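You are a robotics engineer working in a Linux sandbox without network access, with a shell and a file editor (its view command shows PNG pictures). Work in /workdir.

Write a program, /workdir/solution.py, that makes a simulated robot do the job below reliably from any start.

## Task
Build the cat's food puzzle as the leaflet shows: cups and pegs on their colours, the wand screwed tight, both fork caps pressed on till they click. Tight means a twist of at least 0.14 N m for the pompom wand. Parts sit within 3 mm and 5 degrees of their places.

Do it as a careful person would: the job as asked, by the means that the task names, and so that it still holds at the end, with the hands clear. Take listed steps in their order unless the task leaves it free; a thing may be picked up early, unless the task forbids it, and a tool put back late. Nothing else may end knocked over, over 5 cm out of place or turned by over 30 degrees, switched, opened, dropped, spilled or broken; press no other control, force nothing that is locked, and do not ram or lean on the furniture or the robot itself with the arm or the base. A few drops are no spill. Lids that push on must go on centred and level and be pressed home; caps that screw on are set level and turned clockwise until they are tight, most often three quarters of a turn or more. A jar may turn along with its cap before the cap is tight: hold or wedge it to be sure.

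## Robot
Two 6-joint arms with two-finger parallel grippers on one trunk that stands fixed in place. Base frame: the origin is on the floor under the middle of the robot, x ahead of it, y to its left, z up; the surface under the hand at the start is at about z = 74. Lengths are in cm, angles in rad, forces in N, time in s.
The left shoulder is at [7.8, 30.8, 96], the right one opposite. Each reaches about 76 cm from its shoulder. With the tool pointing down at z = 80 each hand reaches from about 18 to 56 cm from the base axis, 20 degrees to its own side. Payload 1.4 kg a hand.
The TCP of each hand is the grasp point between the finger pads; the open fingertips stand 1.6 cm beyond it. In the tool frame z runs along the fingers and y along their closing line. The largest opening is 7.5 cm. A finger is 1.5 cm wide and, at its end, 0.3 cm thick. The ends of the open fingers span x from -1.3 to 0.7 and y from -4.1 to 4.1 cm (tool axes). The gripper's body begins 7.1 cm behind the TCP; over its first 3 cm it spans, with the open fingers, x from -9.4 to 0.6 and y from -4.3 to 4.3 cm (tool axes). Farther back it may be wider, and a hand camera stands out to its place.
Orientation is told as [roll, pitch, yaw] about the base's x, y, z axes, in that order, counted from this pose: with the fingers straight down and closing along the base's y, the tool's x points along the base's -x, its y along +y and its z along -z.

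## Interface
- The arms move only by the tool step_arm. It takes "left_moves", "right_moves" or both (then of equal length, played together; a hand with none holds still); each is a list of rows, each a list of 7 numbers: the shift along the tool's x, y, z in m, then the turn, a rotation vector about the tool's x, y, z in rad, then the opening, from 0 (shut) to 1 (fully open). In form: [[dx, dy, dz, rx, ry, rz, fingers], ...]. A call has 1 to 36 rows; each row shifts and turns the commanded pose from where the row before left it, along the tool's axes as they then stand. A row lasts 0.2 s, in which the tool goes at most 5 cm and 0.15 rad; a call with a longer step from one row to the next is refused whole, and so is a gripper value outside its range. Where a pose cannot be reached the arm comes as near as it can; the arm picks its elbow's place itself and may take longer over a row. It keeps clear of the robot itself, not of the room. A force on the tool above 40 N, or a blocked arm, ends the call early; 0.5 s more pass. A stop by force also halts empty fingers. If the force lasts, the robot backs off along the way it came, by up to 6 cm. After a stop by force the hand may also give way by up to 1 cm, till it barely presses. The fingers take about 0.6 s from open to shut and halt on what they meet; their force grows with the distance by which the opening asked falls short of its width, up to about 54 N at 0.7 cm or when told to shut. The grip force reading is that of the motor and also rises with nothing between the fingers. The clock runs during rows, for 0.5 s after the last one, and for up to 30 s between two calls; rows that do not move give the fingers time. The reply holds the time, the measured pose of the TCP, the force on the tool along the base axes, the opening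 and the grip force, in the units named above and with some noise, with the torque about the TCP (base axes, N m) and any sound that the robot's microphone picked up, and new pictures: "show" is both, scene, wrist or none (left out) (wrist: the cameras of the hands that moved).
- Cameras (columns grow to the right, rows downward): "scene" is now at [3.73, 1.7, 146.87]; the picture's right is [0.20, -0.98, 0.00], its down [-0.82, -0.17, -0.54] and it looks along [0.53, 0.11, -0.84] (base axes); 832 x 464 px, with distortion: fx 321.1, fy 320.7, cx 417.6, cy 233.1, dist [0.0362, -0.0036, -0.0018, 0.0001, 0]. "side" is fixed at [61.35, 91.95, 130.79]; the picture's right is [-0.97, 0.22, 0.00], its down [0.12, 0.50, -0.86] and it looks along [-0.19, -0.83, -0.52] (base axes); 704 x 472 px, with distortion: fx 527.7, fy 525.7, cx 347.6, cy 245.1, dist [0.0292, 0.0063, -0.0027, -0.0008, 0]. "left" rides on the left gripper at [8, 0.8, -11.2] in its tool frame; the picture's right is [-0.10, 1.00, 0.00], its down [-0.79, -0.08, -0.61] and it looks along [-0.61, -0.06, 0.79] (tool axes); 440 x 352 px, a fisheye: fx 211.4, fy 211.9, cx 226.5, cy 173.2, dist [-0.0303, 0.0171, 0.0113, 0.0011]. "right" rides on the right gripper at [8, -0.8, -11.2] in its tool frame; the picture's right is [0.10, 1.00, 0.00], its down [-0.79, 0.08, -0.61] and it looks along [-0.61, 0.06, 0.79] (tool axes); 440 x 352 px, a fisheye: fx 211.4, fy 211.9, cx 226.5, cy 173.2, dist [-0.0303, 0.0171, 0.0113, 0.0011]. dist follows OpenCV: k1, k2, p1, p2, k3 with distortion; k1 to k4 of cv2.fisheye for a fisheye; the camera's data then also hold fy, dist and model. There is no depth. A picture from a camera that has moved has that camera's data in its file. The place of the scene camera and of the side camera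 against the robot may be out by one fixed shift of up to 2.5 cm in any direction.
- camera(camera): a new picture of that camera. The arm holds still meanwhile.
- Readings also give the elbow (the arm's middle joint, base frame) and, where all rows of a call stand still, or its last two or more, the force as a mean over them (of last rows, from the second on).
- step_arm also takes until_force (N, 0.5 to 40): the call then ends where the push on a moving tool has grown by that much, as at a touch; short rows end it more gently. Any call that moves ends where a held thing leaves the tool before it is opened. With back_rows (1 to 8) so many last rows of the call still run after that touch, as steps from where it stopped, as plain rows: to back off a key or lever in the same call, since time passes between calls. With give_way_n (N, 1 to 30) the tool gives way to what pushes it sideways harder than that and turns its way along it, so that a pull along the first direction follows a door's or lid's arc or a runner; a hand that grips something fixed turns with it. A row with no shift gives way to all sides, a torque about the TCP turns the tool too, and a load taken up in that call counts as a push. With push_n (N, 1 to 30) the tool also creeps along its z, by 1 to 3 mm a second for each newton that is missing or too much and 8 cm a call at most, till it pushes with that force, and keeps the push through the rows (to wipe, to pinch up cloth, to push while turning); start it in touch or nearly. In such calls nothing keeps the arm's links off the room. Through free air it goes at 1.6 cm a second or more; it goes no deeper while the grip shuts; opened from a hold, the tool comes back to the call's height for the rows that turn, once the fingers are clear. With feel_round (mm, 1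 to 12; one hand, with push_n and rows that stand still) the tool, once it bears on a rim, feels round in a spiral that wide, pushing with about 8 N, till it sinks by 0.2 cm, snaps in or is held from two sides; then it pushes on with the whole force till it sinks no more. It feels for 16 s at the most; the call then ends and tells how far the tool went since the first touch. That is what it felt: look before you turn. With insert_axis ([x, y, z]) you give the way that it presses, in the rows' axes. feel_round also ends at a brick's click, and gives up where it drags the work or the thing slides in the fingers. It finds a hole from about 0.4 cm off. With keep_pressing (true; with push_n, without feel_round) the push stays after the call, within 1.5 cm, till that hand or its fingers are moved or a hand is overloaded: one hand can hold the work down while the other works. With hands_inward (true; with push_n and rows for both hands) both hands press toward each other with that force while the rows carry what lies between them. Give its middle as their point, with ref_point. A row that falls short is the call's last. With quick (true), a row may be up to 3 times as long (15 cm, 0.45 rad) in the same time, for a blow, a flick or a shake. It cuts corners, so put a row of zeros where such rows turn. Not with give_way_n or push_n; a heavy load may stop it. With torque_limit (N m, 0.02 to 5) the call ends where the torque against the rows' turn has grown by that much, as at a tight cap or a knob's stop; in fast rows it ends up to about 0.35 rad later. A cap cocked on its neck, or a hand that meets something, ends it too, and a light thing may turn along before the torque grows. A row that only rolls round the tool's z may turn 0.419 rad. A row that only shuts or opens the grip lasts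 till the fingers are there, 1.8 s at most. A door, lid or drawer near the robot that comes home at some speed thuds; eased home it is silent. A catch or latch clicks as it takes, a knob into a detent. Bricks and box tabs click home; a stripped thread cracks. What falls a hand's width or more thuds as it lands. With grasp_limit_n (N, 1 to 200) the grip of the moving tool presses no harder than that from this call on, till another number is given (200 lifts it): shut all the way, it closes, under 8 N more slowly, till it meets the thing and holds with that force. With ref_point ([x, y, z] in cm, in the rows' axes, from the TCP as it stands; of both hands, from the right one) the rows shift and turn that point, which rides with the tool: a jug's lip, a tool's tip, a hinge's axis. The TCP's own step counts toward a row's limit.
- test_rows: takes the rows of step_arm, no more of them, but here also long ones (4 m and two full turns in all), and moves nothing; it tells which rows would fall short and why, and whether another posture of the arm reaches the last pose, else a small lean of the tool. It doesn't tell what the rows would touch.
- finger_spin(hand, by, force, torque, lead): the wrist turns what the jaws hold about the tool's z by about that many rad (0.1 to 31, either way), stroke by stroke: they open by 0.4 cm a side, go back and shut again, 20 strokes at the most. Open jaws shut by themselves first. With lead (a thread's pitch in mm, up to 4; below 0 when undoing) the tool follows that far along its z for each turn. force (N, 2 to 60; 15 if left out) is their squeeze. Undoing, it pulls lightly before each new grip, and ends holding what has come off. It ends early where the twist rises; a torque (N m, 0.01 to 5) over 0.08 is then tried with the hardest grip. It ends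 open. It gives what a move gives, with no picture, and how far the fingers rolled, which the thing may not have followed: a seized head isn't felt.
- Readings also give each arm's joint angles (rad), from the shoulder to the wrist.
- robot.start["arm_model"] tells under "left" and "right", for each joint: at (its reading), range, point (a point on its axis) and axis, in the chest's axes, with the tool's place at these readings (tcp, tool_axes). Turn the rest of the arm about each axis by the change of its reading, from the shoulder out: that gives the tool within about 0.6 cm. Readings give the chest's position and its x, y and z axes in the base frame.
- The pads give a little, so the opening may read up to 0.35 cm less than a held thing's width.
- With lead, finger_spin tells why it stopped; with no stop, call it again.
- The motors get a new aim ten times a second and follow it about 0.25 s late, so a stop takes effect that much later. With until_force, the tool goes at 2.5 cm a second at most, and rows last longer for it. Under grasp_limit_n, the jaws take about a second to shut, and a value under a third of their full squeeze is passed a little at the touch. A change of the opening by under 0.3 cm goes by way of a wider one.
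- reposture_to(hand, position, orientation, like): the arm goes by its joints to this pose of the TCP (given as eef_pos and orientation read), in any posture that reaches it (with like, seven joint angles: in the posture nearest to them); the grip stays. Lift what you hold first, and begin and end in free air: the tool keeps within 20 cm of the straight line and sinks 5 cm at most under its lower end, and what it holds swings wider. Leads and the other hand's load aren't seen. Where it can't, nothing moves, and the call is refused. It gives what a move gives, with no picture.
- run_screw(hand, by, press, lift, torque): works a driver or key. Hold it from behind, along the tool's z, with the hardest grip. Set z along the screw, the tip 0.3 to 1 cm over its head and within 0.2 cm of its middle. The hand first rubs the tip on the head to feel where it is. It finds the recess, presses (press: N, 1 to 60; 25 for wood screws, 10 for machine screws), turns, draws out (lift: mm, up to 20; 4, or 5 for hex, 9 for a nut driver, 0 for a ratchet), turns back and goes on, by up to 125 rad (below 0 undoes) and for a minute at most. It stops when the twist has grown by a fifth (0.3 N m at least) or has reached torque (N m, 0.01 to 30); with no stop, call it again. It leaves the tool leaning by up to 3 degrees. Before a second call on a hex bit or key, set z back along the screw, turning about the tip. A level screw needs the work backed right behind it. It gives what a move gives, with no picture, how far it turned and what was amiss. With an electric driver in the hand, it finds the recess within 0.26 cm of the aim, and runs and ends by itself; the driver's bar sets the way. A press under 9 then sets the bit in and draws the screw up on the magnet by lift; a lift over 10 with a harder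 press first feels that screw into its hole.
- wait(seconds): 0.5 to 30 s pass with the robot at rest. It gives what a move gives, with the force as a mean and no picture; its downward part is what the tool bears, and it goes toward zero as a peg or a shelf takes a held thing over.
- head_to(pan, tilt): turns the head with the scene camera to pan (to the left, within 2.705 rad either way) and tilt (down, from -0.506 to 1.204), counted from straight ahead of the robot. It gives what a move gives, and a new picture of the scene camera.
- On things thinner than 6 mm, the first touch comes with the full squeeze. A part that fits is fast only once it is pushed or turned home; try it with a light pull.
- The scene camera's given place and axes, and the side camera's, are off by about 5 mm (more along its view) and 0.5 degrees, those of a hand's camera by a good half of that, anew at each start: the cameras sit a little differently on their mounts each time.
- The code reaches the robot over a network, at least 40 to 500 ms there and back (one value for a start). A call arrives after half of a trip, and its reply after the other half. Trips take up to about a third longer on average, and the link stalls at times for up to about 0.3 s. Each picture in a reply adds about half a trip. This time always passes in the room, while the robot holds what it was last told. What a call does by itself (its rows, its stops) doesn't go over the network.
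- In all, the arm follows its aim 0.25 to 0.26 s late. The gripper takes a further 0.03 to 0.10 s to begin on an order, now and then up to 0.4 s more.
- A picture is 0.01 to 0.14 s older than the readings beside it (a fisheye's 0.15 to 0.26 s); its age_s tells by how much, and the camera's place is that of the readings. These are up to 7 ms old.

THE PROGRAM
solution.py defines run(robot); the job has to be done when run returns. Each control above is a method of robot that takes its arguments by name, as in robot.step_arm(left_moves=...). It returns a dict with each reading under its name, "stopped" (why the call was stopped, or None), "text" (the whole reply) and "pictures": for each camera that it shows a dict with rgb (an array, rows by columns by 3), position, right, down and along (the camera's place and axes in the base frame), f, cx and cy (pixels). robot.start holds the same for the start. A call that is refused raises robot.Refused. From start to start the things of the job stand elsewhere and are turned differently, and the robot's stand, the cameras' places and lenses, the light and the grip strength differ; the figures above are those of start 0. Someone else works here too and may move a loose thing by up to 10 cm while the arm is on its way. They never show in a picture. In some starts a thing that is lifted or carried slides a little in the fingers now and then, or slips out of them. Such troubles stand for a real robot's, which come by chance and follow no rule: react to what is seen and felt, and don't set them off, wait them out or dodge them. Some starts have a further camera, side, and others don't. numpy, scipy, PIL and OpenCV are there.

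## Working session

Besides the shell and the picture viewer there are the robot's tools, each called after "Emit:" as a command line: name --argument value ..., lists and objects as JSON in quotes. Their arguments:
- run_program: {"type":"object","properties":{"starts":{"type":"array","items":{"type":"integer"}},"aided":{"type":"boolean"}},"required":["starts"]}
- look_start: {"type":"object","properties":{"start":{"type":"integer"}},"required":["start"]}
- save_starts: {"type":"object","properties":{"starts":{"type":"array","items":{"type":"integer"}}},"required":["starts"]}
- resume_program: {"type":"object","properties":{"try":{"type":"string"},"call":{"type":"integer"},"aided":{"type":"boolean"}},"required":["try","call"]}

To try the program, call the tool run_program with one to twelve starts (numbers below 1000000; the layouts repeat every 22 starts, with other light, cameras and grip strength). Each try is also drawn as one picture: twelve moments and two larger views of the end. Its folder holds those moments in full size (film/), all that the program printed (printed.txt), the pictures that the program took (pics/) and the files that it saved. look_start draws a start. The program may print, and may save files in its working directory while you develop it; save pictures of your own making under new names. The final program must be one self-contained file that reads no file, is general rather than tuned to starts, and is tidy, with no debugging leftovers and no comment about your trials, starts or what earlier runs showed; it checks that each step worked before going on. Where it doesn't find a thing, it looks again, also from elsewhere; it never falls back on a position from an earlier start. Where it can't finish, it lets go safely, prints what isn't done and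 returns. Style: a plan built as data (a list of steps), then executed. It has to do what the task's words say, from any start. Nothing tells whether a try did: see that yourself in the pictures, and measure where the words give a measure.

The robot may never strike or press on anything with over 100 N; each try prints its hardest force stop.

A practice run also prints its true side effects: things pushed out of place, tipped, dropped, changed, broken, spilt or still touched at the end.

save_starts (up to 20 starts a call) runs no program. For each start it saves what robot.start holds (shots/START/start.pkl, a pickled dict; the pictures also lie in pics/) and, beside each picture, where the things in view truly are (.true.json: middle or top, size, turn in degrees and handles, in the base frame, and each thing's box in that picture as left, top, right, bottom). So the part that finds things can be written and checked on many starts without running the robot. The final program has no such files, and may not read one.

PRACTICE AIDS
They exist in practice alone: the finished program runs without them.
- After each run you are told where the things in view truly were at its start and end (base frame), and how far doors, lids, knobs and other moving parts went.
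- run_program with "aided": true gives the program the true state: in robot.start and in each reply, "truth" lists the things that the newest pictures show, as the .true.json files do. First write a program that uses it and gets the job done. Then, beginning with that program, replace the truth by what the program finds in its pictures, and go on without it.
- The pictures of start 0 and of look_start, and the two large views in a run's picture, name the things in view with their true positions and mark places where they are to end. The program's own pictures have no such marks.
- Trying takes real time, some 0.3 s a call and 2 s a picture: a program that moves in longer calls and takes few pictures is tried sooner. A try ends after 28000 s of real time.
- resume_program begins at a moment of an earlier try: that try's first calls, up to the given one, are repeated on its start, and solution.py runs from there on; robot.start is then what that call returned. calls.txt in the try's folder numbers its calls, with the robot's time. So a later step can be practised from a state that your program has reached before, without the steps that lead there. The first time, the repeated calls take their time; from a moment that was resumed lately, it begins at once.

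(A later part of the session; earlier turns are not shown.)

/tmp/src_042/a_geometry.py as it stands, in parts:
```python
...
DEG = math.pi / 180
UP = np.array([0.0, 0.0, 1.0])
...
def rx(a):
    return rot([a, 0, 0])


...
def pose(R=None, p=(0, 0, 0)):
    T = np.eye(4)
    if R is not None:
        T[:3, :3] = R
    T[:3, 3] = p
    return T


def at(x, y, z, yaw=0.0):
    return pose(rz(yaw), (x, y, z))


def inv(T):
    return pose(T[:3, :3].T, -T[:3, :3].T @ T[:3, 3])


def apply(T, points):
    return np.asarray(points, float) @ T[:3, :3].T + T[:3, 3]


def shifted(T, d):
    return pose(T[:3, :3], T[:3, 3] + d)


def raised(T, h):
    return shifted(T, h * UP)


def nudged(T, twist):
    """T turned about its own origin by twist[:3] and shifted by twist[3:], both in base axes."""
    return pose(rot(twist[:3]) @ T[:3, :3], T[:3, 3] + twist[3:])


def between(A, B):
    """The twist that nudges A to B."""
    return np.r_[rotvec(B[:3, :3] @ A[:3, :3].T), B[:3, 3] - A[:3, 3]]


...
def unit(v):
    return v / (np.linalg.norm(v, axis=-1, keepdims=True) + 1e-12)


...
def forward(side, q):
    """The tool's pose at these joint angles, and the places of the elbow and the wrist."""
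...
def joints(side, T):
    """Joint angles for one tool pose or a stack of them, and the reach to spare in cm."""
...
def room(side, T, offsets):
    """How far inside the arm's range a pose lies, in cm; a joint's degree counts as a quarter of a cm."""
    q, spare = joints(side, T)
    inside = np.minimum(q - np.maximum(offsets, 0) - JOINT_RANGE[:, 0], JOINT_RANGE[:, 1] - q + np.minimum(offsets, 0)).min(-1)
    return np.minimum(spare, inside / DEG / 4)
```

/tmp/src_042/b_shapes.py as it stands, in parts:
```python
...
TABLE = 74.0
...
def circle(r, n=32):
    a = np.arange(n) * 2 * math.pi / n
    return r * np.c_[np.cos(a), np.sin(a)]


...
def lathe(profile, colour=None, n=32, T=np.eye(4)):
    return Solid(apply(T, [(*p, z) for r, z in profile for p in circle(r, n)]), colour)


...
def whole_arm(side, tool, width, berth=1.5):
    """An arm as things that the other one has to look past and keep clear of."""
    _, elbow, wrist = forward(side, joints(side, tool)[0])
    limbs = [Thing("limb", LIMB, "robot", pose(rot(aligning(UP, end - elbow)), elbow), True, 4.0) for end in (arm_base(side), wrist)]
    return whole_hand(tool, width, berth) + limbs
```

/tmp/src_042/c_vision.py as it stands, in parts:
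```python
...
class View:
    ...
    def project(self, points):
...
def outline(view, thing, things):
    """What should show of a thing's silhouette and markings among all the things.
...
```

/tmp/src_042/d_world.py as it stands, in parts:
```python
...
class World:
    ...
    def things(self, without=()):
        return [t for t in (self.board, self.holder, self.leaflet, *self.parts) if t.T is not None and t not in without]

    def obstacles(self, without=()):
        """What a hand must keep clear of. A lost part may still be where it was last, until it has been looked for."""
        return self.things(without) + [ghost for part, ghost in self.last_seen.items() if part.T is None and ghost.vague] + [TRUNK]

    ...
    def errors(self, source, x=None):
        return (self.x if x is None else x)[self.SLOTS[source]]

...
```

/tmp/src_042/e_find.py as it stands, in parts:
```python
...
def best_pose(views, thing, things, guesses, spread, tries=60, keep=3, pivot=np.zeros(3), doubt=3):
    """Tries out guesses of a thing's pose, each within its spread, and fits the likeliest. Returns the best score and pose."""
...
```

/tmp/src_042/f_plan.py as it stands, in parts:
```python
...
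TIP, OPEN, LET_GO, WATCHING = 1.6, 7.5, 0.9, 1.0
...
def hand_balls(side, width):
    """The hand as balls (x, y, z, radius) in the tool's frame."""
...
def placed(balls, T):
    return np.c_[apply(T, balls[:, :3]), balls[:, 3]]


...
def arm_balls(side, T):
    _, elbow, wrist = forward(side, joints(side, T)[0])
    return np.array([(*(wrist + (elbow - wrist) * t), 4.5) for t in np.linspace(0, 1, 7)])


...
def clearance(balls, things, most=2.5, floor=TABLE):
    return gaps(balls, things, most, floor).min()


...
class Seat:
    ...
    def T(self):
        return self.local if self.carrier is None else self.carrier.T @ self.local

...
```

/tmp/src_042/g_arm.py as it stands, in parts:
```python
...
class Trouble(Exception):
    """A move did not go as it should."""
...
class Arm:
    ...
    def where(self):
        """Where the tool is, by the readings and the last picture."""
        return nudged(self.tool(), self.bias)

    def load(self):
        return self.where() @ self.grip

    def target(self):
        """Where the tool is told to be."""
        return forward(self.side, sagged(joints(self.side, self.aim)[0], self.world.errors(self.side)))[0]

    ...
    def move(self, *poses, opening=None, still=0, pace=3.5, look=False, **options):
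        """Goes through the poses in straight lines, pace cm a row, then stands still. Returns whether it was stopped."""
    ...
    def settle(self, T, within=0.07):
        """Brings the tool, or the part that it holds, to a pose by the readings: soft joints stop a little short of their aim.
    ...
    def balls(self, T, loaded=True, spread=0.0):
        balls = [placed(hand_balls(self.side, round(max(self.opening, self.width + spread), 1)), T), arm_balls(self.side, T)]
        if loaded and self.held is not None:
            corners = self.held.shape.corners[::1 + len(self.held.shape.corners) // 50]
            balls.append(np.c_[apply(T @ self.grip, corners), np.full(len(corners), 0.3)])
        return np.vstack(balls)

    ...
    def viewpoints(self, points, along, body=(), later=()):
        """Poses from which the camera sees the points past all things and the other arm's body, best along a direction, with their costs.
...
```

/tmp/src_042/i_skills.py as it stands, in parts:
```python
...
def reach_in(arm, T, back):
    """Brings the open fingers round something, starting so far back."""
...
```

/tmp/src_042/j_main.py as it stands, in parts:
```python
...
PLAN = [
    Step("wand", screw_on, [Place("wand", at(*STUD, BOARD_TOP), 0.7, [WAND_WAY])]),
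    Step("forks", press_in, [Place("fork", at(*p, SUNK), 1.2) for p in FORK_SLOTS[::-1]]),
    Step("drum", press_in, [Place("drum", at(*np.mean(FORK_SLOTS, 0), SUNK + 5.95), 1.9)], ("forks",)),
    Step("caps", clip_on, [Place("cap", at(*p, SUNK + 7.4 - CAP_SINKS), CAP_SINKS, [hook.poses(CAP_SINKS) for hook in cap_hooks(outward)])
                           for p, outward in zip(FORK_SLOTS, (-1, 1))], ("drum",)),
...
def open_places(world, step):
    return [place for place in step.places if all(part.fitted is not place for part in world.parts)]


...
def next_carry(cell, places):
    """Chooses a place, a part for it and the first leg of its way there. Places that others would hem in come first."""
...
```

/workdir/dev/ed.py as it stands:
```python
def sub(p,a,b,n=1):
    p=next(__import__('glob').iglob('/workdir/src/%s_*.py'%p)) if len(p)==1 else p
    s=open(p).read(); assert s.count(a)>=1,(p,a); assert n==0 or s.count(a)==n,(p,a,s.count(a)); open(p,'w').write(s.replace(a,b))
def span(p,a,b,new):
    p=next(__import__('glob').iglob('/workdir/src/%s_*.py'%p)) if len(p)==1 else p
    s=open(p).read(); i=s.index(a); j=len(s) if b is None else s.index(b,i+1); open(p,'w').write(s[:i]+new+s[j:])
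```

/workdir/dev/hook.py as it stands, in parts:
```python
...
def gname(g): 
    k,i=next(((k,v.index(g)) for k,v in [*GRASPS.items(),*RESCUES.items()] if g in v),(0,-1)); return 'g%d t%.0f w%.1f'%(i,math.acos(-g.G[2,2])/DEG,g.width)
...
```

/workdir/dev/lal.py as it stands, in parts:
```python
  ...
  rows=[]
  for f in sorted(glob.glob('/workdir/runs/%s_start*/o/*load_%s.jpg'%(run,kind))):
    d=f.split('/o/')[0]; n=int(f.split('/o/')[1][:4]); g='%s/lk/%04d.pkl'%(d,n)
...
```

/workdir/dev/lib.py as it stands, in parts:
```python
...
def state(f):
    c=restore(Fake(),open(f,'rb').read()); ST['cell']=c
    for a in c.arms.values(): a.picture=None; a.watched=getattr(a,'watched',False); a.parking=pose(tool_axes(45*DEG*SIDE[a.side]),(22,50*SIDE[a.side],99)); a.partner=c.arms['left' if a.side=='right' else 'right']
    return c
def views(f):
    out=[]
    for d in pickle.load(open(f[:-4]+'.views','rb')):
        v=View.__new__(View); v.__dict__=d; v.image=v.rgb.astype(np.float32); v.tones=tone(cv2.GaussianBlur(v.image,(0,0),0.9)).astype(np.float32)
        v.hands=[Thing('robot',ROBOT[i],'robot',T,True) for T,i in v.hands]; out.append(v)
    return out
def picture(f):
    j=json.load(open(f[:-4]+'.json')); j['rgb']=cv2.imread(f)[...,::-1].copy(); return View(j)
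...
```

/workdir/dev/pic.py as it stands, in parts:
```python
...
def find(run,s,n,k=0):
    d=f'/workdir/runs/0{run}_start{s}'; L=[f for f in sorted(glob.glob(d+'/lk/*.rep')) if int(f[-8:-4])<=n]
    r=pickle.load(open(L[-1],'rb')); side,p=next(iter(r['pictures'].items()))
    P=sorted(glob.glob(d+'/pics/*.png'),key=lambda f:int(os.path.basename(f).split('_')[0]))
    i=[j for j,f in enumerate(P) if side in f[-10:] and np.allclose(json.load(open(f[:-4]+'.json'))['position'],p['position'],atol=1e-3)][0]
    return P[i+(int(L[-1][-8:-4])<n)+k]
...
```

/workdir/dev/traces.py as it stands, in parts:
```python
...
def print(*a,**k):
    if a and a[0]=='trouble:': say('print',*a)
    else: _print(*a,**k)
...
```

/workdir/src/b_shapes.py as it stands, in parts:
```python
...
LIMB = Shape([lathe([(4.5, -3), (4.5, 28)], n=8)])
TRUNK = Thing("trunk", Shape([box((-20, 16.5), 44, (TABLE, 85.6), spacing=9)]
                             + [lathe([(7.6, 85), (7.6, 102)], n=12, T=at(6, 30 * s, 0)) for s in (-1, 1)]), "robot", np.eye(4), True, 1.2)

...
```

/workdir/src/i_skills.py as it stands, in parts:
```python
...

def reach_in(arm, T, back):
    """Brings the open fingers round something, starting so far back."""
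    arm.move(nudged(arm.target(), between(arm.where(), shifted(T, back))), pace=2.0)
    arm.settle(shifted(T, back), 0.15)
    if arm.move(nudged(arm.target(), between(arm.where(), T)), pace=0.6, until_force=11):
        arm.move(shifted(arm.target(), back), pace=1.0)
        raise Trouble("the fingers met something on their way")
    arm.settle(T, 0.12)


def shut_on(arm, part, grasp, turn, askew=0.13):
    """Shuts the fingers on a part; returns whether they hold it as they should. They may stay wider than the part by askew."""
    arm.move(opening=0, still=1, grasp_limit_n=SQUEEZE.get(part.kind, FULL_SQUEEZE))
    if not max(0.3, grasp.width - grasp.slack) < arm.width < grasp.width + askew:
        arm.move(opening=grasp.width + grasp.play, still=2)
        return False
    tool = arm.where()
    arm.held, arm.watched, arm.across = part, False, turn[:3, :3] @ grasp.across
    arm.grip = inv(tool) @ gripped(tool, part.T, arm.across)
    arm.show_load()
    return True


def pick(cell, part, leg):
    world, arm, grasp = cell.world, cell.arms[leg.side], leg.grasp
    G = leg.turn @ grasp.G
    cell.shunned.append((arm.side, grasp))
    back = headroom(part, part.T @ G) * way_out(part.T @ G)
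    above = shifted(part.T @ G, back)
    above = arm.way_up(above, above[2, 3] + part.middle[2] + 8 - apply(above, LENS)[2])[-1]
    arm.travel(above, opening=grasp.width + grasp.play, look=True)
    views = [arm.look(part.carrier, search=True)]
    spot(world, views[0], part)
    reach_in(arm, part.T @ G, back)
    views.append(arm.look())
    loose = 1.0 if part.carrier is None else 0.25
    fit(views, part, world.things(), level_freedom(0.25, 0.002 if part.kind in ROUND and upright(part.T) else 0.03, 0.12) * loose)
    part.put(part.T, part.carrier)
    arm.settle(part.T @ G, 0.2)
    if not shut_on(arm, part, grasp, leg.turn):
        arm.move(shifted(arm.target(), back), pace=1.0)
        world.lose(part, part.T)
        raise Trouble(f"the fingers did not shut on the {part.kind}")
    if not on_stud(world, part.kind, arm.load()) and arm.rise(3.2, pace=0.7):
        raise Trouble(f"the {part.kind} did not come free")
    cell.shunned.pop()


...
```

```bash
cd /workdir; for d in runs/03[78]_* runs/04[12]_*; do grep -a -m1 "hardest press" $d/say.txt | cut -c1-200 | sed "s#^#$d#"; grep -a "hardest press" $d/say.txt | tail -1 | grep -o "so far: [0-9]* N"; done; n=$(grep -a -m1 "hardest press" runs/042_start128/say.txt | awk '{print $1}'); awk -v n=$n '$1>=n-22 && $1<=n+4 && $2 ~ /s$/' runs/042_start128/say.txt | cut -c1-220
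```

```text
runs/042_start128 307  717s        ~ step_arm the right forearm leant on something, up to 43 N hardest press of base, trunk or arm so far: 42 N stopped in row 30 (right hand): the arm was blocked (forearm on the robot
so far: 42 N
 286  668s      = look r good 258 bias [0.0 -0.0 0.0]d [-0.1 0.1 0.2]mm
 287  670s      = look l good 210 bias [0.2 0.0 -0.0]d [0.2 0.6 -0.9]mm
 287  670s      = look_at_load 41/42 9/14 moved [0.3 -0.1 0.0]d [-0.0 0.1 -0.0]mm
 289  672s     = hover [-6.9 -11.0 0.0]d [-3.7 4.0 13.7]mm
 290  673s     bear [-6.4 -10.9 -0.1]d [-5.1 4.5 9.6]mm lag [-0.79 -1.63 -2.07] F [0.0, 0.2, 0.9] Tq [0.02, -0.02, 0.0] w 4.1 53.3 
 291  674s     bear [-7.5 -12.1 0.1]d [4.0 -5.7 10.0]mm lag [ 0.14 -0.3  -1.57] F [0.4, -0.7, 1.5] Tq [0.02, 0.09, -0.02] w 4.1 52.5 
 292  675s     bear [-7.1 -12.0 0.3]d [9.2 -9.6 10.1]mm lag [ 2.36 -1.19 -1.65] F [-1.3, 0.0, 2.3] Tq [0.03, 0.08, 0.02] w 4.1 52.8 
 293  676s     bear [-6.8 -11.6 0.3]d [12.3 -11.4 9.5]mm lag [ 4.94 -0.07 -0.83] F [-2.9, -0.4, 3.4] Tq [-0.01, 0.13, 0.04] w 4.1 52.9 
 294  677s     bear [-6.5 -11.3 0.3]d [14.1 -12.4 9.5]mm lag [ 5.71  0.85 -1.29] F [-1.6, -2.0, 5.5] Tq [-0.01, 0.15, 0.05] w 4.1 52.4 
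 295  681s     bear [-0.8 -0.3 0.3]d [15.6 -18.0 5.3]mm lag [ 1.56  2.35 -1.59] F [-0.5, -0.4, 1.3] Tq [-0.08, 0.03, 0.0] w 4.1 53.4 
 296  683s    bear [-2.2 -0.1 -0.3]d [1.7 -11.3 5.6]mm lag [-12.38   0.39  -4.58] F [2.9, -1.1, 8.0] Tq [-0.01, 0.03, 0.03] w 4.1 52.4 
 297  684s    bear [-1.4 -0.6 -0.1]d [1.3 -10.0 4.7]mm lag [-15.28   2.66  -6.63] F [1.4, 2.1, 8.4] Tq [0.0, -0.02, -0.07] w 4.1 52.4 
 298  685s    bear [-1.1 -0.2 -0.4]d [0.8 -9.5 3.7]mm lag [-18.72   5.15  -9.57] F [2.0, 0.2, 10.9] Tq [0.0, 0.0, 0.01] w 4.1 52.5 
 299  686s    bear [-1.0 0.2 -0.3]d [0.1 -9.5 3.1]mm lag [-21.87   7.37 -11.52] F [3.2, -0.1, 13.8] Tq [0.01, 0.01, -0.02] w 4.1 53.1 
 299  686s    = look l good 193 bias [-0.1 -1.0 0.3]d [4.0 -1.0 1.3]mm
 301  689s    hook_in pull [1. 1.]
 307  717s        ~ step_arm the right forearm leant on something, up to 43 N hardest press of base, trunk or arm so far: 42 N stopped in row 30 (right hand): the arm was blocked (forearm on the robot's body); the comman
 308  718s       ~ reposture_to the right forearm leant on something, up to 7 N hardest press of base, trunk or arm so far: 42 N
 310  723s        ~ step_arm hardest press of base, trunk or arm so far: 42 N
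 310  723s      = ask_to_watch far 33 along 0.80 cpu 1.1
 310  723s      = look r good 154 bias [-0.1 -0.2 0.4]d [-0.7 0.6 0.6]mm
 311  724s        ~ step_arm hardest press of base, trunk or arm so far: 42 N
 311  724s      = look l good 217 bias [-0.0 -0.1 0.0]d [0.6 -0.2 -0.7]mm
 311  724s      = look_at_load 42/43 14/15 moved [0.1 -0.0 0.1]d [0.4 0.5 1.1]mm
```

```bash
cd /workdir; sed -n '431,436p' runs/042_start125/calls.txt | cut -c1-600; cat > /tmp/t3.py <<'EOF'
exec(open('/workdir/dev/lib.py').read())
for n in (405,418,461,470):
    c=state('/workdir/runs/042_start125/st/%04d.pkl'%n); w=c.world
    pl,part,leg=next_carry(c,open_places(w,PLAN[4])); T=part.T@leg.turn@leg.grasp.G
    B=placed(hand_balls(leg.side,3.0),T); 
    print(n,gname(leg.grasp),'tool z',T[:3,2],'x',T[:3,0],T[:3,3],'q',joints(leg.side,T)[0],'room',room(leg.side,T,w.errors(leg.side)[:6]))
    g=B[:,2]-B[:,3]-TABLE; i=np.argsort(g)[:60:6]; print('  floor',[(tuple(hand_balls(leg.side,3.0)[k,[0,2]].round(1).tolist()),round(float(g[k]),2)) for k in i])
    print('  ',[(t.kind,round(float(clearance(np.r_[B,arm_balls(leg.side,T)],[t],floor=0)),2)) for t in w.obstacles([part]) if clearance(np.r_[B,arm_balls(leg.side,T)],[t],floor=0)<2.4])
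EOF
python3 /tmp/t3.py
```

```text
431 980.7 s step_arm
432 982.0 s step_arm
433 983.0 s step_arm
434 985.4 s step_arm
435 986.7 s step_arm
436 988.2 s step_arm
405 g0 t45 w1.6 tool z [ 0.7  -0.1  -0.71] x [-0.7   0.1  -0.71] [ 34.49 -33.41  75.74] q [-0.11  0.35  2.88 -0.88  1.6   0.03] room 2.384261133211762
  floor [((0.6, 1.5), 0.19), ((0.6, 1.0), 0.54), ((0.5, 0.5), 0.89), ((-0.6, 1.5), 1.02), ((0.5, 0.0), 1.24), ((-0.1, 0.5), 1.33), ((-1.0, 1.0), 1.61), ((-0.2, 0.0), 1.76), ((0.5, -1.0), 1.93), ((-0.1, -0.5), 2.04)]
   [('trunk', 0.36)]
418 g2 t52 w1.6 tool z [ 0.61 -0.08 -0.79] x [-0.78  0.1  -0.62] [ 34.55 -33.36  75.81] q [-0.11  0.28  2.77 -0.58  1.58  0.01] room 3.922683269228268
  floor [((0.6, 1.5), 0.2), ((-0.0, 1.5), 0.56), ((-0.6, 1.5), 0.92), ((0.5, 0.5), 0.97), ((-0.1, 0.5), 1.35), ((0.5, 0.0), 1.36), ((-0.7, 0.5), 1.74), ((0.5, -0.5), 1.75), ((-1.3, 0.5), 2.12), ((0.5, -1.0), 2.12)]
   [('trunk', 0.74)]
461 g20 t60 w1.6 tool z [ 0.49 -0.08 -0.87] x [-0.86  0.13 -0.5 ] [ 36.19 -33.63  75.87] q [-0.11  0.32  2.57 -0.27  1.59  0.04] room 6.839739328433428
  floor [((0.6, 1.5), 0.2), ((-0.0, 1.5), 0.49), ((-0.6, 1.5), 0.79), ((-0.2, 1.0), 1.0), ((-0.1, 0.5), 1.36), ((-1.0, 1.0), 1.38), ((-0.7, 0.5), 1.67), ((-0.2, 0.0), 1.84), ((-1.3, 0.5), 1.98), ((-1.0, 0.0), 2.21)]
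   []
470 g22 t75 w1.6 tool z [ 0.26 -0.04 -0.97] x [-0.96  0.14 -0.26] [ 36.03 -33.62  75.88] q [-0.12  0.42  2.3   0.16  1.58  0.03] room 10.71695856185122
  floor [((0.6, 1.5), 0.21), ((-0.0, 1.5), 0.36), ((0.6, 1.0), 0.68), ((-0.2, 1.0), 0.87), ((0.5, 0.5), 1.14), ((-0.1, 0.5), 1.31), ((0.5, 0.0), 1.61), ((-1.3, 0.5), 1.63), ((-1.0, 0.0), 2.0), ((0.5, -0.5), 2.08)]
   []
```

```bash
cd /workdir; sed -n '300,311p' runs/042_start128/calls.txt; grep -a -m1 "forearm leant" runs/042_start128/say.txt; cat > /tmp/t4.py <<'EOF'
exec(open('/workdir/dev/lib.py').read())
import glob
print(sorted(os.path.basename(f) for f in glob.glob('/workdir/runs/042_start128/lk/0[23]*.pkl'))[-22:])
for n in (287,311):
    c=state('/workdir/runs/042_start128/lk/%04d.pkl'%n)
    for a in c.arms.values(): print(n,a.side,a.q,a.where()[:3,3],a.where()[:3,2],forward(a.side,a.q)[1:])
EOF
python3 /tmp/t4.py; sed -n 95,173p src/a_geometry.py; ls runs/042_start128/film
```

```text
300 687.4 s step_arm
301 689.0 s step_arm
302 697.0 s step_arm
303 698.9 s step_arm
304 701.5 s step_arm
305 702.7 s test_rows
306 710.5 s step_arm
307 717.0 s step_arm
308 717.9 s reposture_to
309 718.1 s test_rows
310 722.6 s step_arm
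311 723.9 s step_arm
 307  717s        ~ step_arm the right forearm leant on something, up to 43 N hardest press of base, trunk or arm so far: 42 N stopped in row 30 (right hand): the arm was blocked (forearm on the robot's body); the commanded pose is now the measured one
['0229.pkl', '0245.pkl', '0248.pkl', '0259.pkl', '0261.pkl', '0269.pkl', '0272.pkl', '0274.pkl', '0284.pkl', '0287.pkl', '0311.pkl', '0314.pkl', '0328.pkl', '0330.pkl', '0343.pkl', '0347.pkl', '0363.pkl', '0368.pkl', '0372.pkl', '0382.pkl', '0386.pkl', '0398.pkl']
287 left [ 1.02  0.71  1.37  0.98  1.64 -0.85] [33.32 -2.74 85.19] [ 0.12 -0.   -0.99] (array([ 16.08,  13.67, 116.04]), array([ 28.85,  -7.03, 109.36]))
287 right [ 0.06  0.47  1.54  1.    0.67 -1.66] [ 47.82 -15.91  93.61] [ 0.05  0.78 -0.62] (array([ 20.  , -29.17, 119.5 ]), array([ 44.69, -27.71, 114.54]))
311 left [ 0.94  0.97  0.79  1.48  1.49 -0.89] [34.69 -3.28 87.92] [-0.11  0.05 -0.99] (array([ 19.96,  10.72, 110.88]), array([ 34.74,  -9.69, 112.14]))
311 right [ 1.37 -0.55  2.62  0.32  2.    0.43] [15.45 -4.3  93.25] [ 0.53  0.57 -0.62] (array([  3.68, -41.64, 118.47]), array([  8.45, -17.71, 112.05]))


def wrap(a):
    return (a + math.pi) % (2 * math.pi) - math.pi


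def heading(T):
    return math.atan2(T[1, 0], T[0, 0])


def angle(u, v):
    return math.acos(np.clip(unit(u) @ unit(v), -1, 1))


def aligning(u, v):
    """The rotation vector that takes direction u to v."""
    return unit(np.cross(u, v)) * angle(u, v)


def tool_axes(yaw, tilt=0.0):
    """Fingers closing level, pointing down and leaning by tilt toward the heading yaw."""
    return rz(yaw) @ ry(-tilt) @ DOWN


# ----------------------------------------------------------------------------- kinematics

SIDE = {"left": 1.0, "right": -1.0}
OTHER = {"left": "right", "right": "left"}
JOINT_RANGE = np.array([[-2.58, 3.01], [-1.53, 2.05], [0.515, 3.05], [-1.535, 1.535], [0.035, 3.1], [-2.059, 2.059]])
UPPER_ARM, FOREARM, FOREARM_BEND = 26.4, math.hypot(24.5, 6.0), math.atan2(6.0, 24.5)
FLANGE = np.array([[0, 0, 1], [0, 1, 0], [-1, 0, 0.0]])


def arm_base(side):
    return np.array([6.0, 30.0 * SIDE[side], 96.0])


def forward(side, q):
    """The tool's pose at these joint angles, and the places of the elbow and the wrist."""
    s = SIDE[side]
    R = rz(-s * q[0])
    elbow = arm_base(side) + R @ [2, 0, 0] + R @ ry(q[1]) @ [0, 0, UPPER_ARM]
    R = R @ ry(q[1] + q[2] - math.pi / 2)
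    wrist = elbow + R @ [24.5, 0, 6.0]
    R = R @ ry(q[3])
    hand = wrist + R @ [7.4, 0, 0]
    R = R @ rz(s * (q[4] - math.pi / 2)) @ rx(-s * q[5])
    return pose(R @ FLANGE, hand + R @ [16.63, 0, -4.4]), elbow, wrist


def joints(side, T):
    """Joint angles for one tool pose or a stack of them, and the reach to spare in cm."""
    s = SIDE[side]
    y, z = T[..., :3, 1], T[..., :3, 2]
    w = T[..., :3, 3] - 4.4 * T[..., :3, 0] - 16.63 * z - arm_base(side)
    swing = np.arctan2(w[..., 1], w[..., 0])
    c, n = np.cos(swing), np.sin(swing)
    aside = np.arcsin(np.clip(c * z[..., 1] - n * z[..., 0], -1, 1))
    pitch = np.arctan2(-z[..., 2], c * z[..., 0] + n * z[..., 1])
    out = np.hypot(w[..., 0], w[..., 1]) - 2 - 7.4 * np.cos(pitch)
    high = w[..., 2] + 7.4 * np.sin(pitch)
    span = np.hypot(out, high)
    bend = np.arccos(np.clip((span**2 - UPPER_ARM**2 - FOREARM**2) / (2 * UPPER_ARM * FOREARM), -1, 1))
    shoulder = np.arctan2(out, high) - np.arctan2(FOREARM * np.sin(bend), UPPER_ARM + FOREARM * np.cos(bend))
    elbow = bend + FOREARM_BEND
    y_out, y_side = c * y[..., 0] + n * y[..., 1], c * y[..., 1] - n * y[..., 0]
    y_along = np.cos(pitch) * y_out - np.sin(pitch) * y[..., 2]
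    roll = np.arctan2(np.sin(pitch) * y_out + np.cos(pitch) * y[..., 2], np.cos(aside) * y_side - np.sin(aside) * y_along)
    q = np.stack([-s * swing, shoulder, elbow, pitch - shoulder - elbow + math.pi / 2, math.pi / 2 + s * aside, -s * roll], -1)
    return q, UPPER_ARM + FOREARM - span


def room(side, T, offsets):
    """How far inside the arm's range a pose lies, in cm; a joint's degree counts as a quarter of a cm."""
    q, spare = joints(side, T)
    inside = np.minimum(q - np.maximum(offsets, 0) - JOINT_RANGE[:, 0], JOINT_RANGE[:, 1] - q + np.minimum(offsets, 0)).min(-1)
    return np.minimum(spare, inside / DEG / 4)


00_0s.png
01_67s.png
02_112s.png
03_182s.png
04_299s.png
05_470s.png
06_653s.png
07_886s.png
08_1096s.png
09_1353s.png
10_1587s.png
11_1928s.png
```

View /workdir/start0/pics/000_side.png

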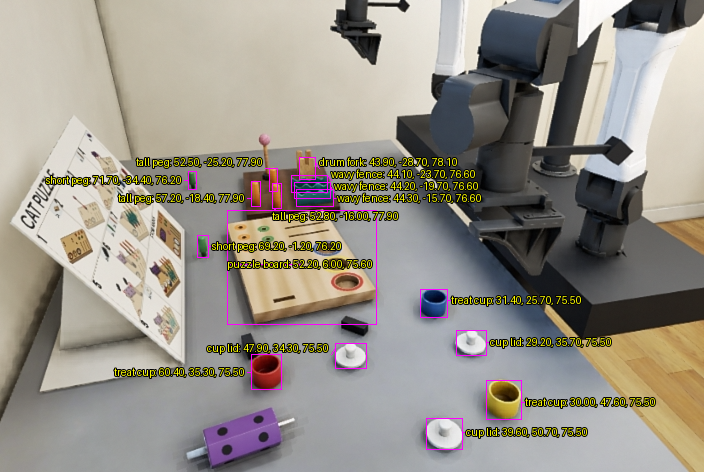

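```bash
cd /workdir; cat > /tmp/t5.py <<'EOF'
exec(open('/workdir/dev/lib.py').read())
v=picture('/workdir/start0/pics/000_side.png'); im=cv2.resize(v.rgb,None,fx=3,fy=3,interpolation=cv2.INTER_CUBIC)
for x0,r,col in((0,4,(255,0,0)),):
  for z in (86,95,104):
    for p in circle(r,40): cv2.circle(im,tuple((v.project(np.array([p[0]+x0,p[1],z]))*3).astype(int).tolist()),2,col,-1)
cv2.imwrite('/workdir/v/a.png',im[:800,1350:2100,::-1])
c=state('/workdir/runs/042_start128/lk/0311.pkl'); a=c.arms['left']; b=a.partner; w=c.world
c0=state('/workdir/runs/042_start128/lk/0287.pkl'); b0=c0.arms['right']; b.q,b.told,b.aim=b0.q,b0.told,b0.aim
P=raised(a.load(),-2.5); corners=a.held.shape.corners
points = apply(P, corners[np.random.default_rng(0).permutation(len(corners))[:10]])
tools = [raised(T @ inv(a.grip), lift) for T in [P] for lift in (-1, 5)]
body = whole_arm(a.side, P @ inv(a.grip), a.width)
later = [t for T in tools for t in whole_arm(a.side, T, a.width + LET_GO)]
for cost,T in itertools.islice(b.viewpoints(points, unit(tools[0][:3, 1] * (1, 1, 0)), body, later),5):
    B=b.balls(T); print(round(cost,1),T[:3,3],joints('right',T)[0],'least distance from the mast axis',(np.hypot(B[:,0],B[:,1])-B[:,3]).min())
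EOF
python3 /tmp/t5.py
```

```text
45.2 [15.12 -3.4  93.83] [ 1.7  -0.24  2.46  0.35  2.51  0.34] least distance from the mast axis 1.0790700277046783
46.1 [15.5  -4.32 93.28] [ 1.41 -0.55  2.62  0.27  2.01  0.52] least distance from the mast axis 10.035973025625067
46.3 [ 18.86 -13.77  91.6 ] [ 1.23 -0.43  2.46  0.86  2.21  1.16] least distance from the mast axis 13.306576350335243
46.4 [16.47 -5.91 93.32] [ 1.37 -0.62  2.65  0.3   2.06  0.65] least distance from the mast axis 11.26577647392206
46.8 [ 19.   -14.86  93.74] [ 1.41 -0.26  2.34  1.15  2.47  1.43] least distance from the mast axis 9.624866564525584
```

View /workdir/v/a.png

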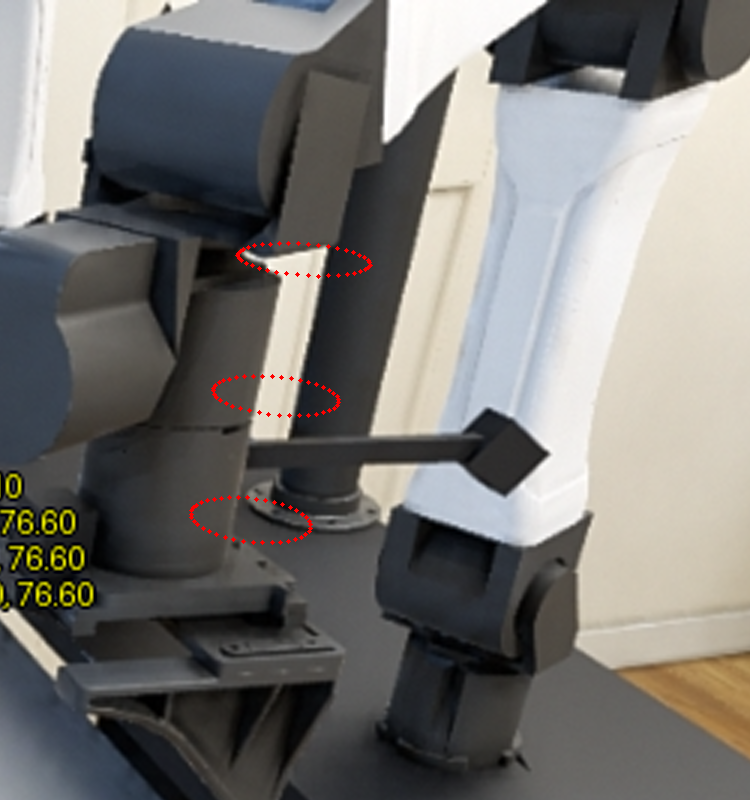

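```bash
cd /workdir; cat > /tmp/e4.py <<'EOF'
exec(open('/workdir/dev/ed.py').read())
sub('b','''(TABLE, 85.6), spacing=9)]
''','''(TABLE, 85.6), spacing=9), lathe([(7, 85), (7, 128)], n=12, T=at(-3, 0, 0))]
''')
span('i','def reach_in','def shut_on','''def reach_in(arm, T, back):
    """Brings the open fingers round something, starting so far back. Close over the table they go gently, and stay just above it if they touch it.

    Returns the level that the tool must then keep above."""
    arm.move(nudged(arm.target(), between(arm.where(), shifted(T, back))), pace=2.0)
    arm.settle(shifted(T, back), 0.15)
    low, level = clearance(arm.balls(T), []) < 0.6, TABLE
    if arm.move(nudged(arm.target(), between(arm.where(), T)), pace=0.2 if low else 0.6, until_force=11):
        level = arm.where()[2, 3] + 0.2
        if not low or level > T[2, 3] + 0.9:
            arm.move(shifted(arm.target(), back), pace=1.0)
            raise Trouble("the fingers met something on their way")
    arm.settle(no_lower(T, level), 0.12)
    return level


''')
sub('i','''    reach_in(arm, part.T @ G, back)
''','''    level = reach_in(arm, part.T @ G, back)
''')
sub('i','    arm.settle(part.T @ G, 0.2)\n','    arm.settle(no_lower(part.T @ G, level), 0.2)\n')
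EOF
python3 /tmp/e4.py; grep -n "^def raised" -A4 src/a_geometry.py; cat dev/ins.py
```

```text
70:def raised(T, h):
71-    return shifted(T, h * UP)
72-
73-
74-def nudged(T, twist):
import sys,re,glob,collections
# ins.py RUN : insertion attempts per kind
rows=collections.defaultdict(list)
for f in sorted(glob.glob(f'/workdir/runs/{sys.argv[1]}_start*/say.txt')):
    st=f.split('_start')[1].split('/')[0]; kind=None; cur=None; w=''
    for l in open(f):
        m=re.match(r'\s*(\d+)\s+\d+s\s+(.*)',l)
        if not m: continue
        n,t=m.groups()
        if t.startswith('pick '): kind=t[5:].strip()
        if t.startswith('= picked') or t.startswith('picked'): w=re.search(r' w ([\d.]+)',t).group(1)
        if t.startswith(('press_in ','clip_on ')):
            cur=[f"{st}:{n} t{t.split()[2]} w{float(w):.1f} "]; rows[kind].append(cur)
        if cur is None: continue
        if t.startswith('= ask_to_watch'): cur.append('-' if 'NONE' in t else '|')
        for k in('sink_straight','rub_in','feel_in'):
            if t.startswith('= '+k): cur.append(k[0]+'%.0f'%float(re.search(r'([-\d.]+)\]mm',t).group(1)))
        if t.startswith('= sits_home'): cur.append('Y' if 'True' in t else 'N')
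        if t.startswith('hook_in'): cur.append('h')
        if t.startswith('let_go') or t.startswith('tighten'): cur.append('*'); cur=None
        elif t.startswith('recover'): cur.append('!'+t.split(': ',1)[1].split()[-1]); cur=None
for k,v in rows.items():
    if len(sys.argv)>2 and k not in sys.argv[2:]: continue
    print('##',k,len(v),'first-try',sum(re.fullmatch(r'[|-]?(s[-\d]+Y|h[|-]?)\*',''.join(c[1:])) is not None for c in v))
    print('; '.join(''.join(c) for c in v))
```

```bash
cd /workdir; python3 - <<'EOF'
exec(open('/workdir/dev/ed.py').read())
sub('a','def nudged(T, twist):','''def no_lower(T, level):
    return raised(T, max(0.0, level - T[2, 3]))


def nudged(T, twist):''')
EOF
cat > dev/endv.py <<'EOF'
# endv.py RUN FROM TO : the purple drum's surroundings in the last wrist pictures of each try
import sys,glob,cv2,numpy as np
rows=[]
for d in sorted(glob.glob('/workdir/runs/%s_start*'%sys.argv[1]))[int(sys.argv[2]):int(sys.argv[3])]:
    fs=sorted([f for f in glob.glob(d+'/pics/*.png') if 'left' in f or 'right' in f],key=lambda f:int(f.split('/')[-1].split('_')[0]))[-4:]
    ims=[]
    for f in fs:
        im=cv2.imread(f)[::-1,::-1].copy(); h=cv2.cvtColor(im,cv2.COLOR_BGR2HSV)
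        m=cv2.erode(np.uint8((h[...,0]>125)&(h[...,0]<150)&(h[...,1]>80)&(h[...,2]>50)),np.ones((3,3))); ys,xs=np.nonzero(m)
        if len(xs)<20: continue
        r=int(np.clip(1.7*len(xs)**.5,45,130)); x,y=int(np.median(xs))+200,int(np.median(ys))+200
        c=cv2.resize(cv2.copyMakeBorder(im,200,200,200,200,0)[y-r:y+r,x-r:x+r],(320,320),interpolation=cv2.INTER_CUBIC)
        cv2.putText(c,d.split('start')[1],(3,16),0,.6,(0,255,255),2); ims.append((len(xs),c))
    rows+=[c for _,c in sorted(ims,key=lambda e:-e[0])[:2]]
while len(rows)%4: rows.append(rows[0]*0)
cv2.imwrite('/workdir/v/a.png' if len(sys.argv)<5 else sys.argv[4],np.vstack([np.hstack(rows[i:i+4]) for i in range(0,len(rows),4)]))
EOF
python3 dev/endv.py 042 0 6; python3 dev/endv.py 042 6 12 v/b.png; for d in runs/042_*; do echo ${d#*start} snaps $(grep -a -c "heard:.*\(snap\|click\)" $d/say.txt) cracks $(grep -a -c "crack" $d/say.txt) $(grep -a -B1 "= tighten True" $d/say.txt | grep -a -o "Tq \[[^]]*\]"); done
```

```text
122 snaps 2 cracks 0 Tq [0.04, 0.01, 0.35]
123 snaps 2 cracks 0 Tq [-0.16, 0.11, 0.4]
124 snaps 2 cracks 0 Tq [-0.2, 0.09, 0.35]
125 snaps 2 cracks 0 Tq [0.1, 0.35, 0.52]
126 snaps 2 cracks 0 Tq [-0.14, 0.04, 0.55]
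127 snaps 2 cracks 0 Tq [0.07, 0.02, 0.34]
128 snaps 2 cracks 0 Tq [0.21, 0.09, 0.53]
129 snaps 2 cracks 0 Tq [0.04, 0.11, 0.49]
130 snaps 2 cracks 0 Tq [-0.13, -0.06, 0.39]
131 snaps 2 cracks 0 Tq [0.1, -0.13, 0.45]
132 snaps 2 cracks 0 Tq [0.04, 0.0, 0.44]
133 snaps 2 cracks 0 Tq [-0.19, 0.16, 0.27]
```

View /workdir/v/a.png

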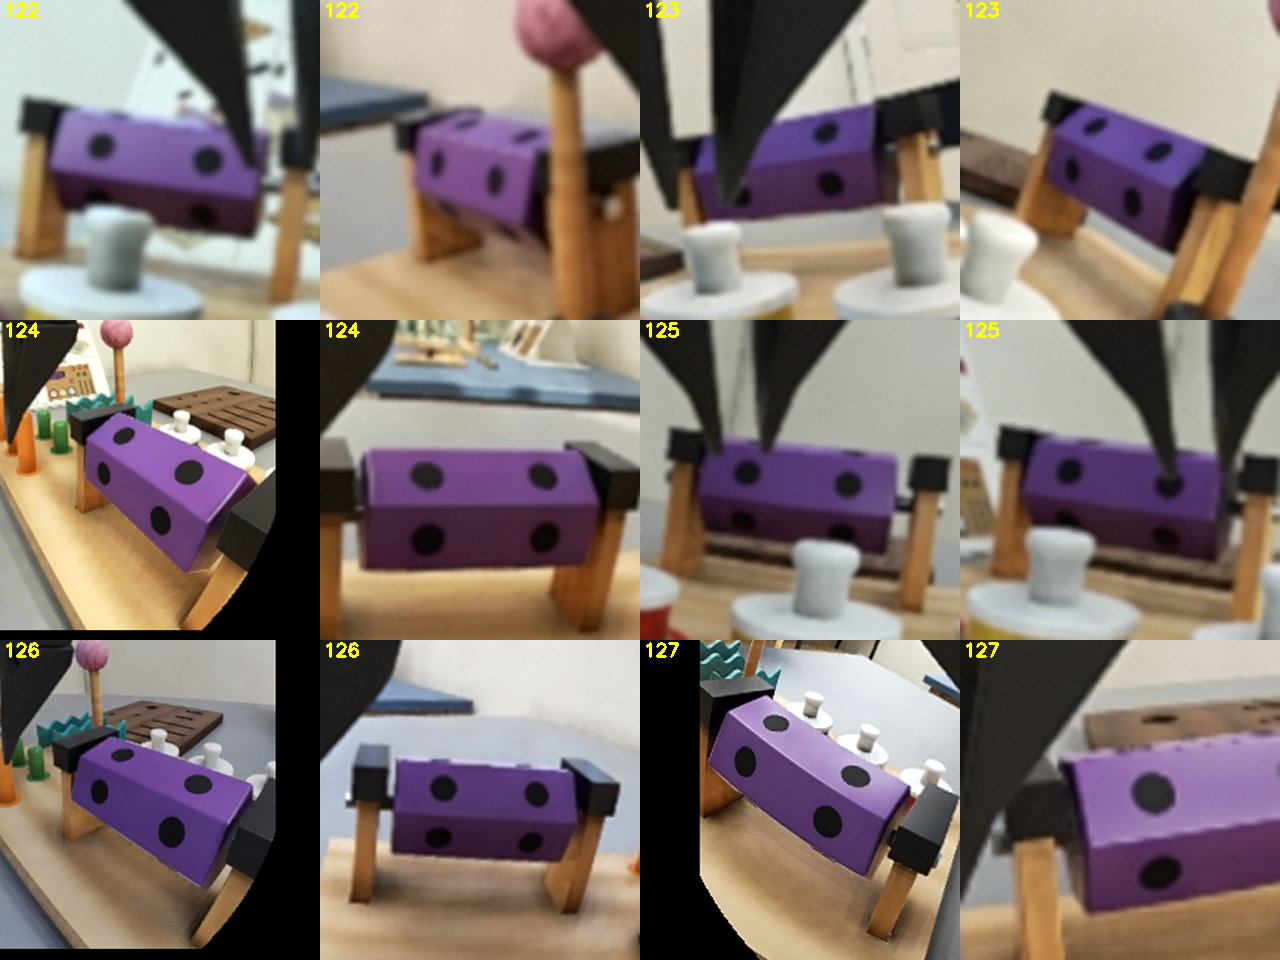

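View /workdir/v/b.png

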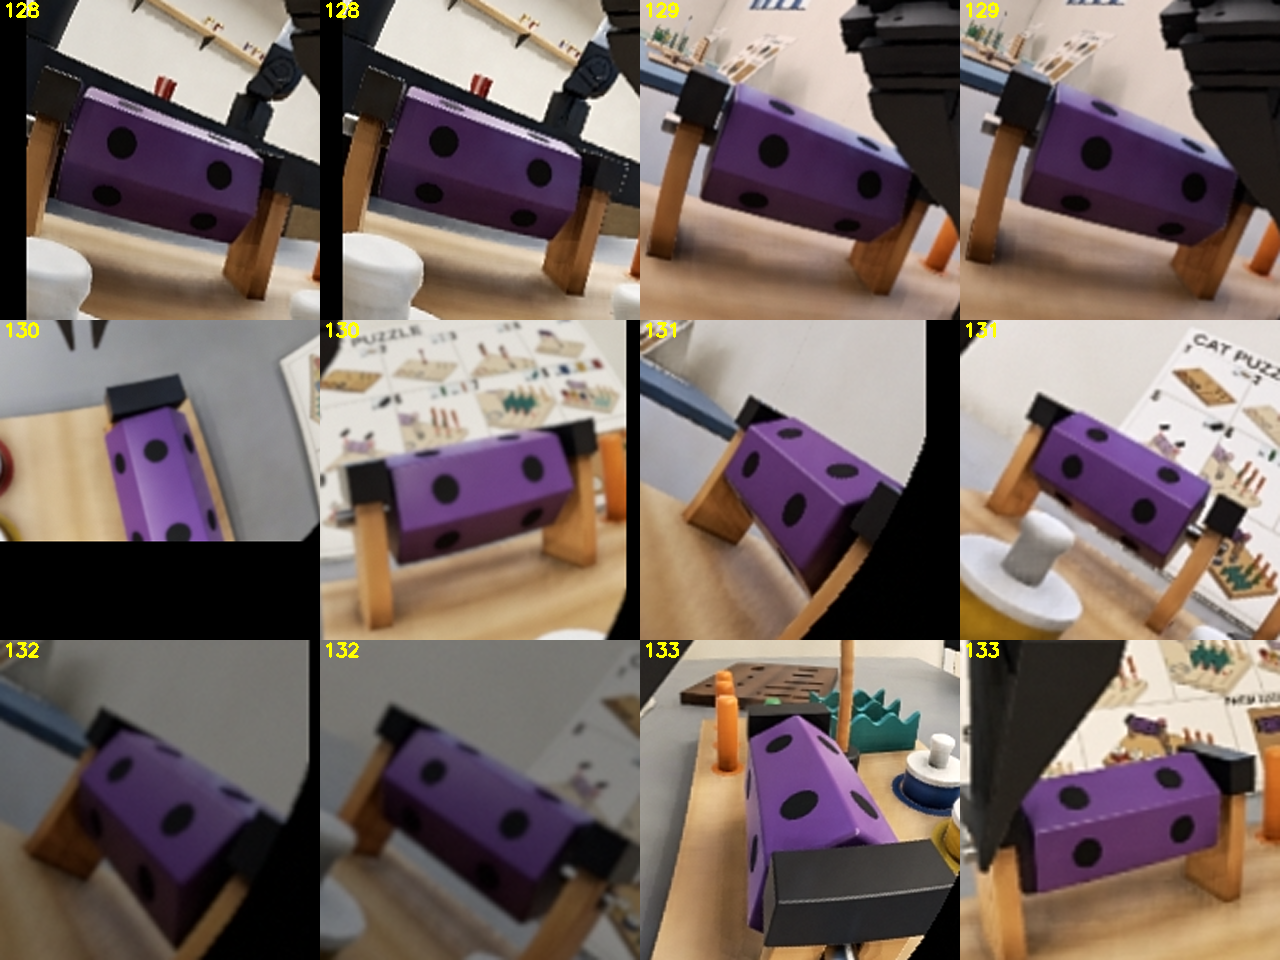

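```bash
cd /workdir; sed -n '/^def outline/,$p' src/c_vision.py | grep -A1 "^def " | grep -v "^--" | cut -c1-170; cat > dev/axial.py <<'EOF'
exec(open('/workdir/dev/lib.py').read())
def measure(c,v):
    w=c.world; d=next(p for p in w.parts if p.kind=='drum')
    if not d.fitted or len(outline(v,d,w.things()).points)<40 or abs(unit(d.middle-v.eye)@w.board.T[:3,0])>.6 or getattr(v,'good',0)<120: return
    ax=w.board.T[:3,0]; sp=np.c_[np.r_[.15*ax,0,0,0],np.r_[0,0,0,.3*ax],np.r_[0,0,0,.05*UP],np.r_[0,0,0,.05*w.board.T[:3,1]]]
    s,T=best_pose([v],d,w.things(),[d.T@pose(rx(a*DEG)) for a in (0,20,40)],sp,150,2)
    if s>.5: return (inv(w.board.T)@T)[0,3]+8.1
for d in sorted(glob.glob('/workdir/runs/%s_start*'%sys.argv[1])):
    out={0:[],1:[],2:[]}
    for f in sorted(glob.glob(d+'/lk/*.views')):
        c=state(f[:-6]+'.pkl'); k=sum(p.kind=='cap' and bool(p.fitted) for p in c.world.parts)
        if len(out[k])<12 and next(p for p in c.world.parts if p.kind=='drum').fitted: out[k]+=[m for m in (measure(c,v) for v in views(f[:-6]+'.pkl')) if m is not None]
    print(d[-3:],*['| caps %d: %5.1f mm (sd %.1f, n %d)'%(k,10*np.median(v),10*np.std(v),len(v)) if v else '| -' for k,v in out.items()],flush=True)
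EOF
python3 dev/axial.py 041 > /tmp/ax41.txt & python3 dev/axial.py 042; wait; cat /tmp/ax41.txt
```

```text
def outline(view, thing, things):
    """What should show of a thing's silhouette and markings among all the things.
def likeness(seen, wanted):
    """How well tone steps in the picture match the wanted ones, from 0 to about 1. A wanted step of 0 may be any."""
def match(line, reach):
    """Moves each of an outline's pixels across its edge, by up to reach, to where the picture shows that edge."""
def seek(lines, about, spread, tries=1500, rounds=4):
    """Searches for the twist of a thing about a point that lays its outlines best on their pictures.
def levers(line, about):
    """How each miss of an outline grows with a twist of its thing about a point."""
def trust(line, reach):
    """Weights of an outline's points in a fit: those far off count little, and many count as fewer."""
def fit(views, thing, things, freedom, reaches=(6, 4, 2.5, 2)):
    """Fits a thing's pose to pictures. The columns of freedom are the twists it may take, each as long as is likely.
def support(views, thing, things):
    """How many points of a thing's outline the pictures bear out, and how many should show."""
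def shown_well(views, thing, things, doubt=3):
    """How well the pictures bear out a thing at its pose, from 0 to about 1. With more doubt, a few points count for less."""
122 | caps 0:   1.4 mm (sd 0.4, n 7) | caps 1:  -2.2 mm (sd 2.2, n 5) | caps 2:  -2.0 mm (sd 2.1, n 10)
123 | caps 0:   0.1 mm (sd 0.1, n 3) | caps 1:   1.8 mm (sd 0.5, n 2) | caps 2:  -1.5 mm (sd 1.5, n 12)
124 | - | caps 1:  -0.3 mm (sd 0.2, n 4) | caps 2:   0.5 mm (sd 1.0, n 12)
125 | caps 0:  -1.9 mm (sd 0.3, n 2) | caps 1:  -1.2 mm (sd 0.0, n 2) | caps 2:  -2.0 mm (sd 1.2, n 12)
126 | caps 0:   0.3 mm (sd 1.0, n 2) | caps 1:   0.0 mm (sd 0.7, n 5) | caps 2:  -0.3 mm (sd 1.9, n 12)
127 | caps 0:   1.6 mm (sd 0.3, n 2) | caps 1:  -2.9 mm (sd 1.9, n 2) | caps 2:  -0.3 mm (sd 1.0, n 12)
128 | caps 0:   3.3 mm (sd 2.9, n 4) | caps 1:   4.6 mm (sd 1.2, n 3) | caps 2:  -0.7 mm (sd 1.1, n 5)
129 | caps 0:  -1.0 mm (sd 0.0, n 1) | caps 1:  -1.6 mm (sd 0.5, n 4) | caps 2:   0.2 mm (sd 0.9, n 12)
130 | caps 0:   0.5 mm (sd 0.1, n 2) | caps 1:  -1.8 mm (sd 2.3, n 3) | caps 2:  -2.3 mm (sd 0.5, n 12)
131 | caps 0:  -0.3 mm (sd 0.0, n 1) | caps 1:   2.9 mm (sd 0.1, n 2) | caps 2:  -3.0 mm (sd 0.8, n 12)
132 | - | caps 1:   4.1 mm (sd 0.9, n 3) | caps 2:  -2.0 mm (sd 0.7, n 12)
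133 | caps 0:   2.1 mm (sd 0.6, n 4) | caps 1:   0.0 mm (sd 2.5, n 5) | caps 2:  -2.1 mm (sd 1.1, n 11)
110 | - | caps 1:   0.6 mm (sd 0.3, n 2) | caps 2:   1.5 mm (sd 0.7, n 12)
111 | caps 0:   1.2 mm (sd 2.5, n 5) | caps 1:   5.2 mm (sd 0.9, n 3) | caps 2:  -0.3 mm (sd 1.6, n 12)
112 | caps 0:   0.8 mm (sd 2.6, n 9) | caps 1:   5.1 mm (sd 0.7, n 6) | caps 2:   0.3 mm (sd 1.7, n 12)
113 | caps 0:   2.7 mm (sd 0.2, n 3) | caps 1:  -4.0 mm (sd 2.2, n 3) | caps 2:  -2.1 mm (sd 1.6, n 13)
114 | caps 0:   1.5 mm (sd 0.3, n 2) | caps 1:   3.9 mm (sd 0.1, n 5) | caps 2:   0.9 mm (sd 1.8, n 12)
115 | caps 0:   1.2 mm (sd 0.1, n 3) | caps 1:   2.2 mm (sd 0.7, n 6) | caps 2:  -0.0 mm (sd 1.5, n 12)
116 | caps 0:  -0.6 mm (sd 0.5, n 5) | caps 1:  -0.4 mm (sd 0.3, n 3) | caps 2:  -2.3 mm (sd 0.8, n 11)
117 | caps 0:  -0.7 mm (sd 0.5, n 3) | caps 1:  -0.1 mm (sd 0.0, n 1) | caps 2:   1.5 mm (sd 1.2, n 8)
118 | caps 0:   0.4 mm (sd 0.2, n 2) | caps 1:   2.2 mm (sd 0.1, n 4) | caps 2:   0.2 mm (sd 1.0, n 12)
119 | - | - | -
120 | caps 0:  -0.7 mm (sd 0.6, n 2) | caps 1:   0.6 mm (sd 0.8, n 3) | caps 2:  -3.5 mm (sd 1.4, n 12)
121 | caps 0:  -0.9 mm (sd 0.0, n 1) | caps 1:  -0.7 mm (sd 0.1, n 2) | caps 2:  -0.4 mm (sd 0.5, n 12)
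```

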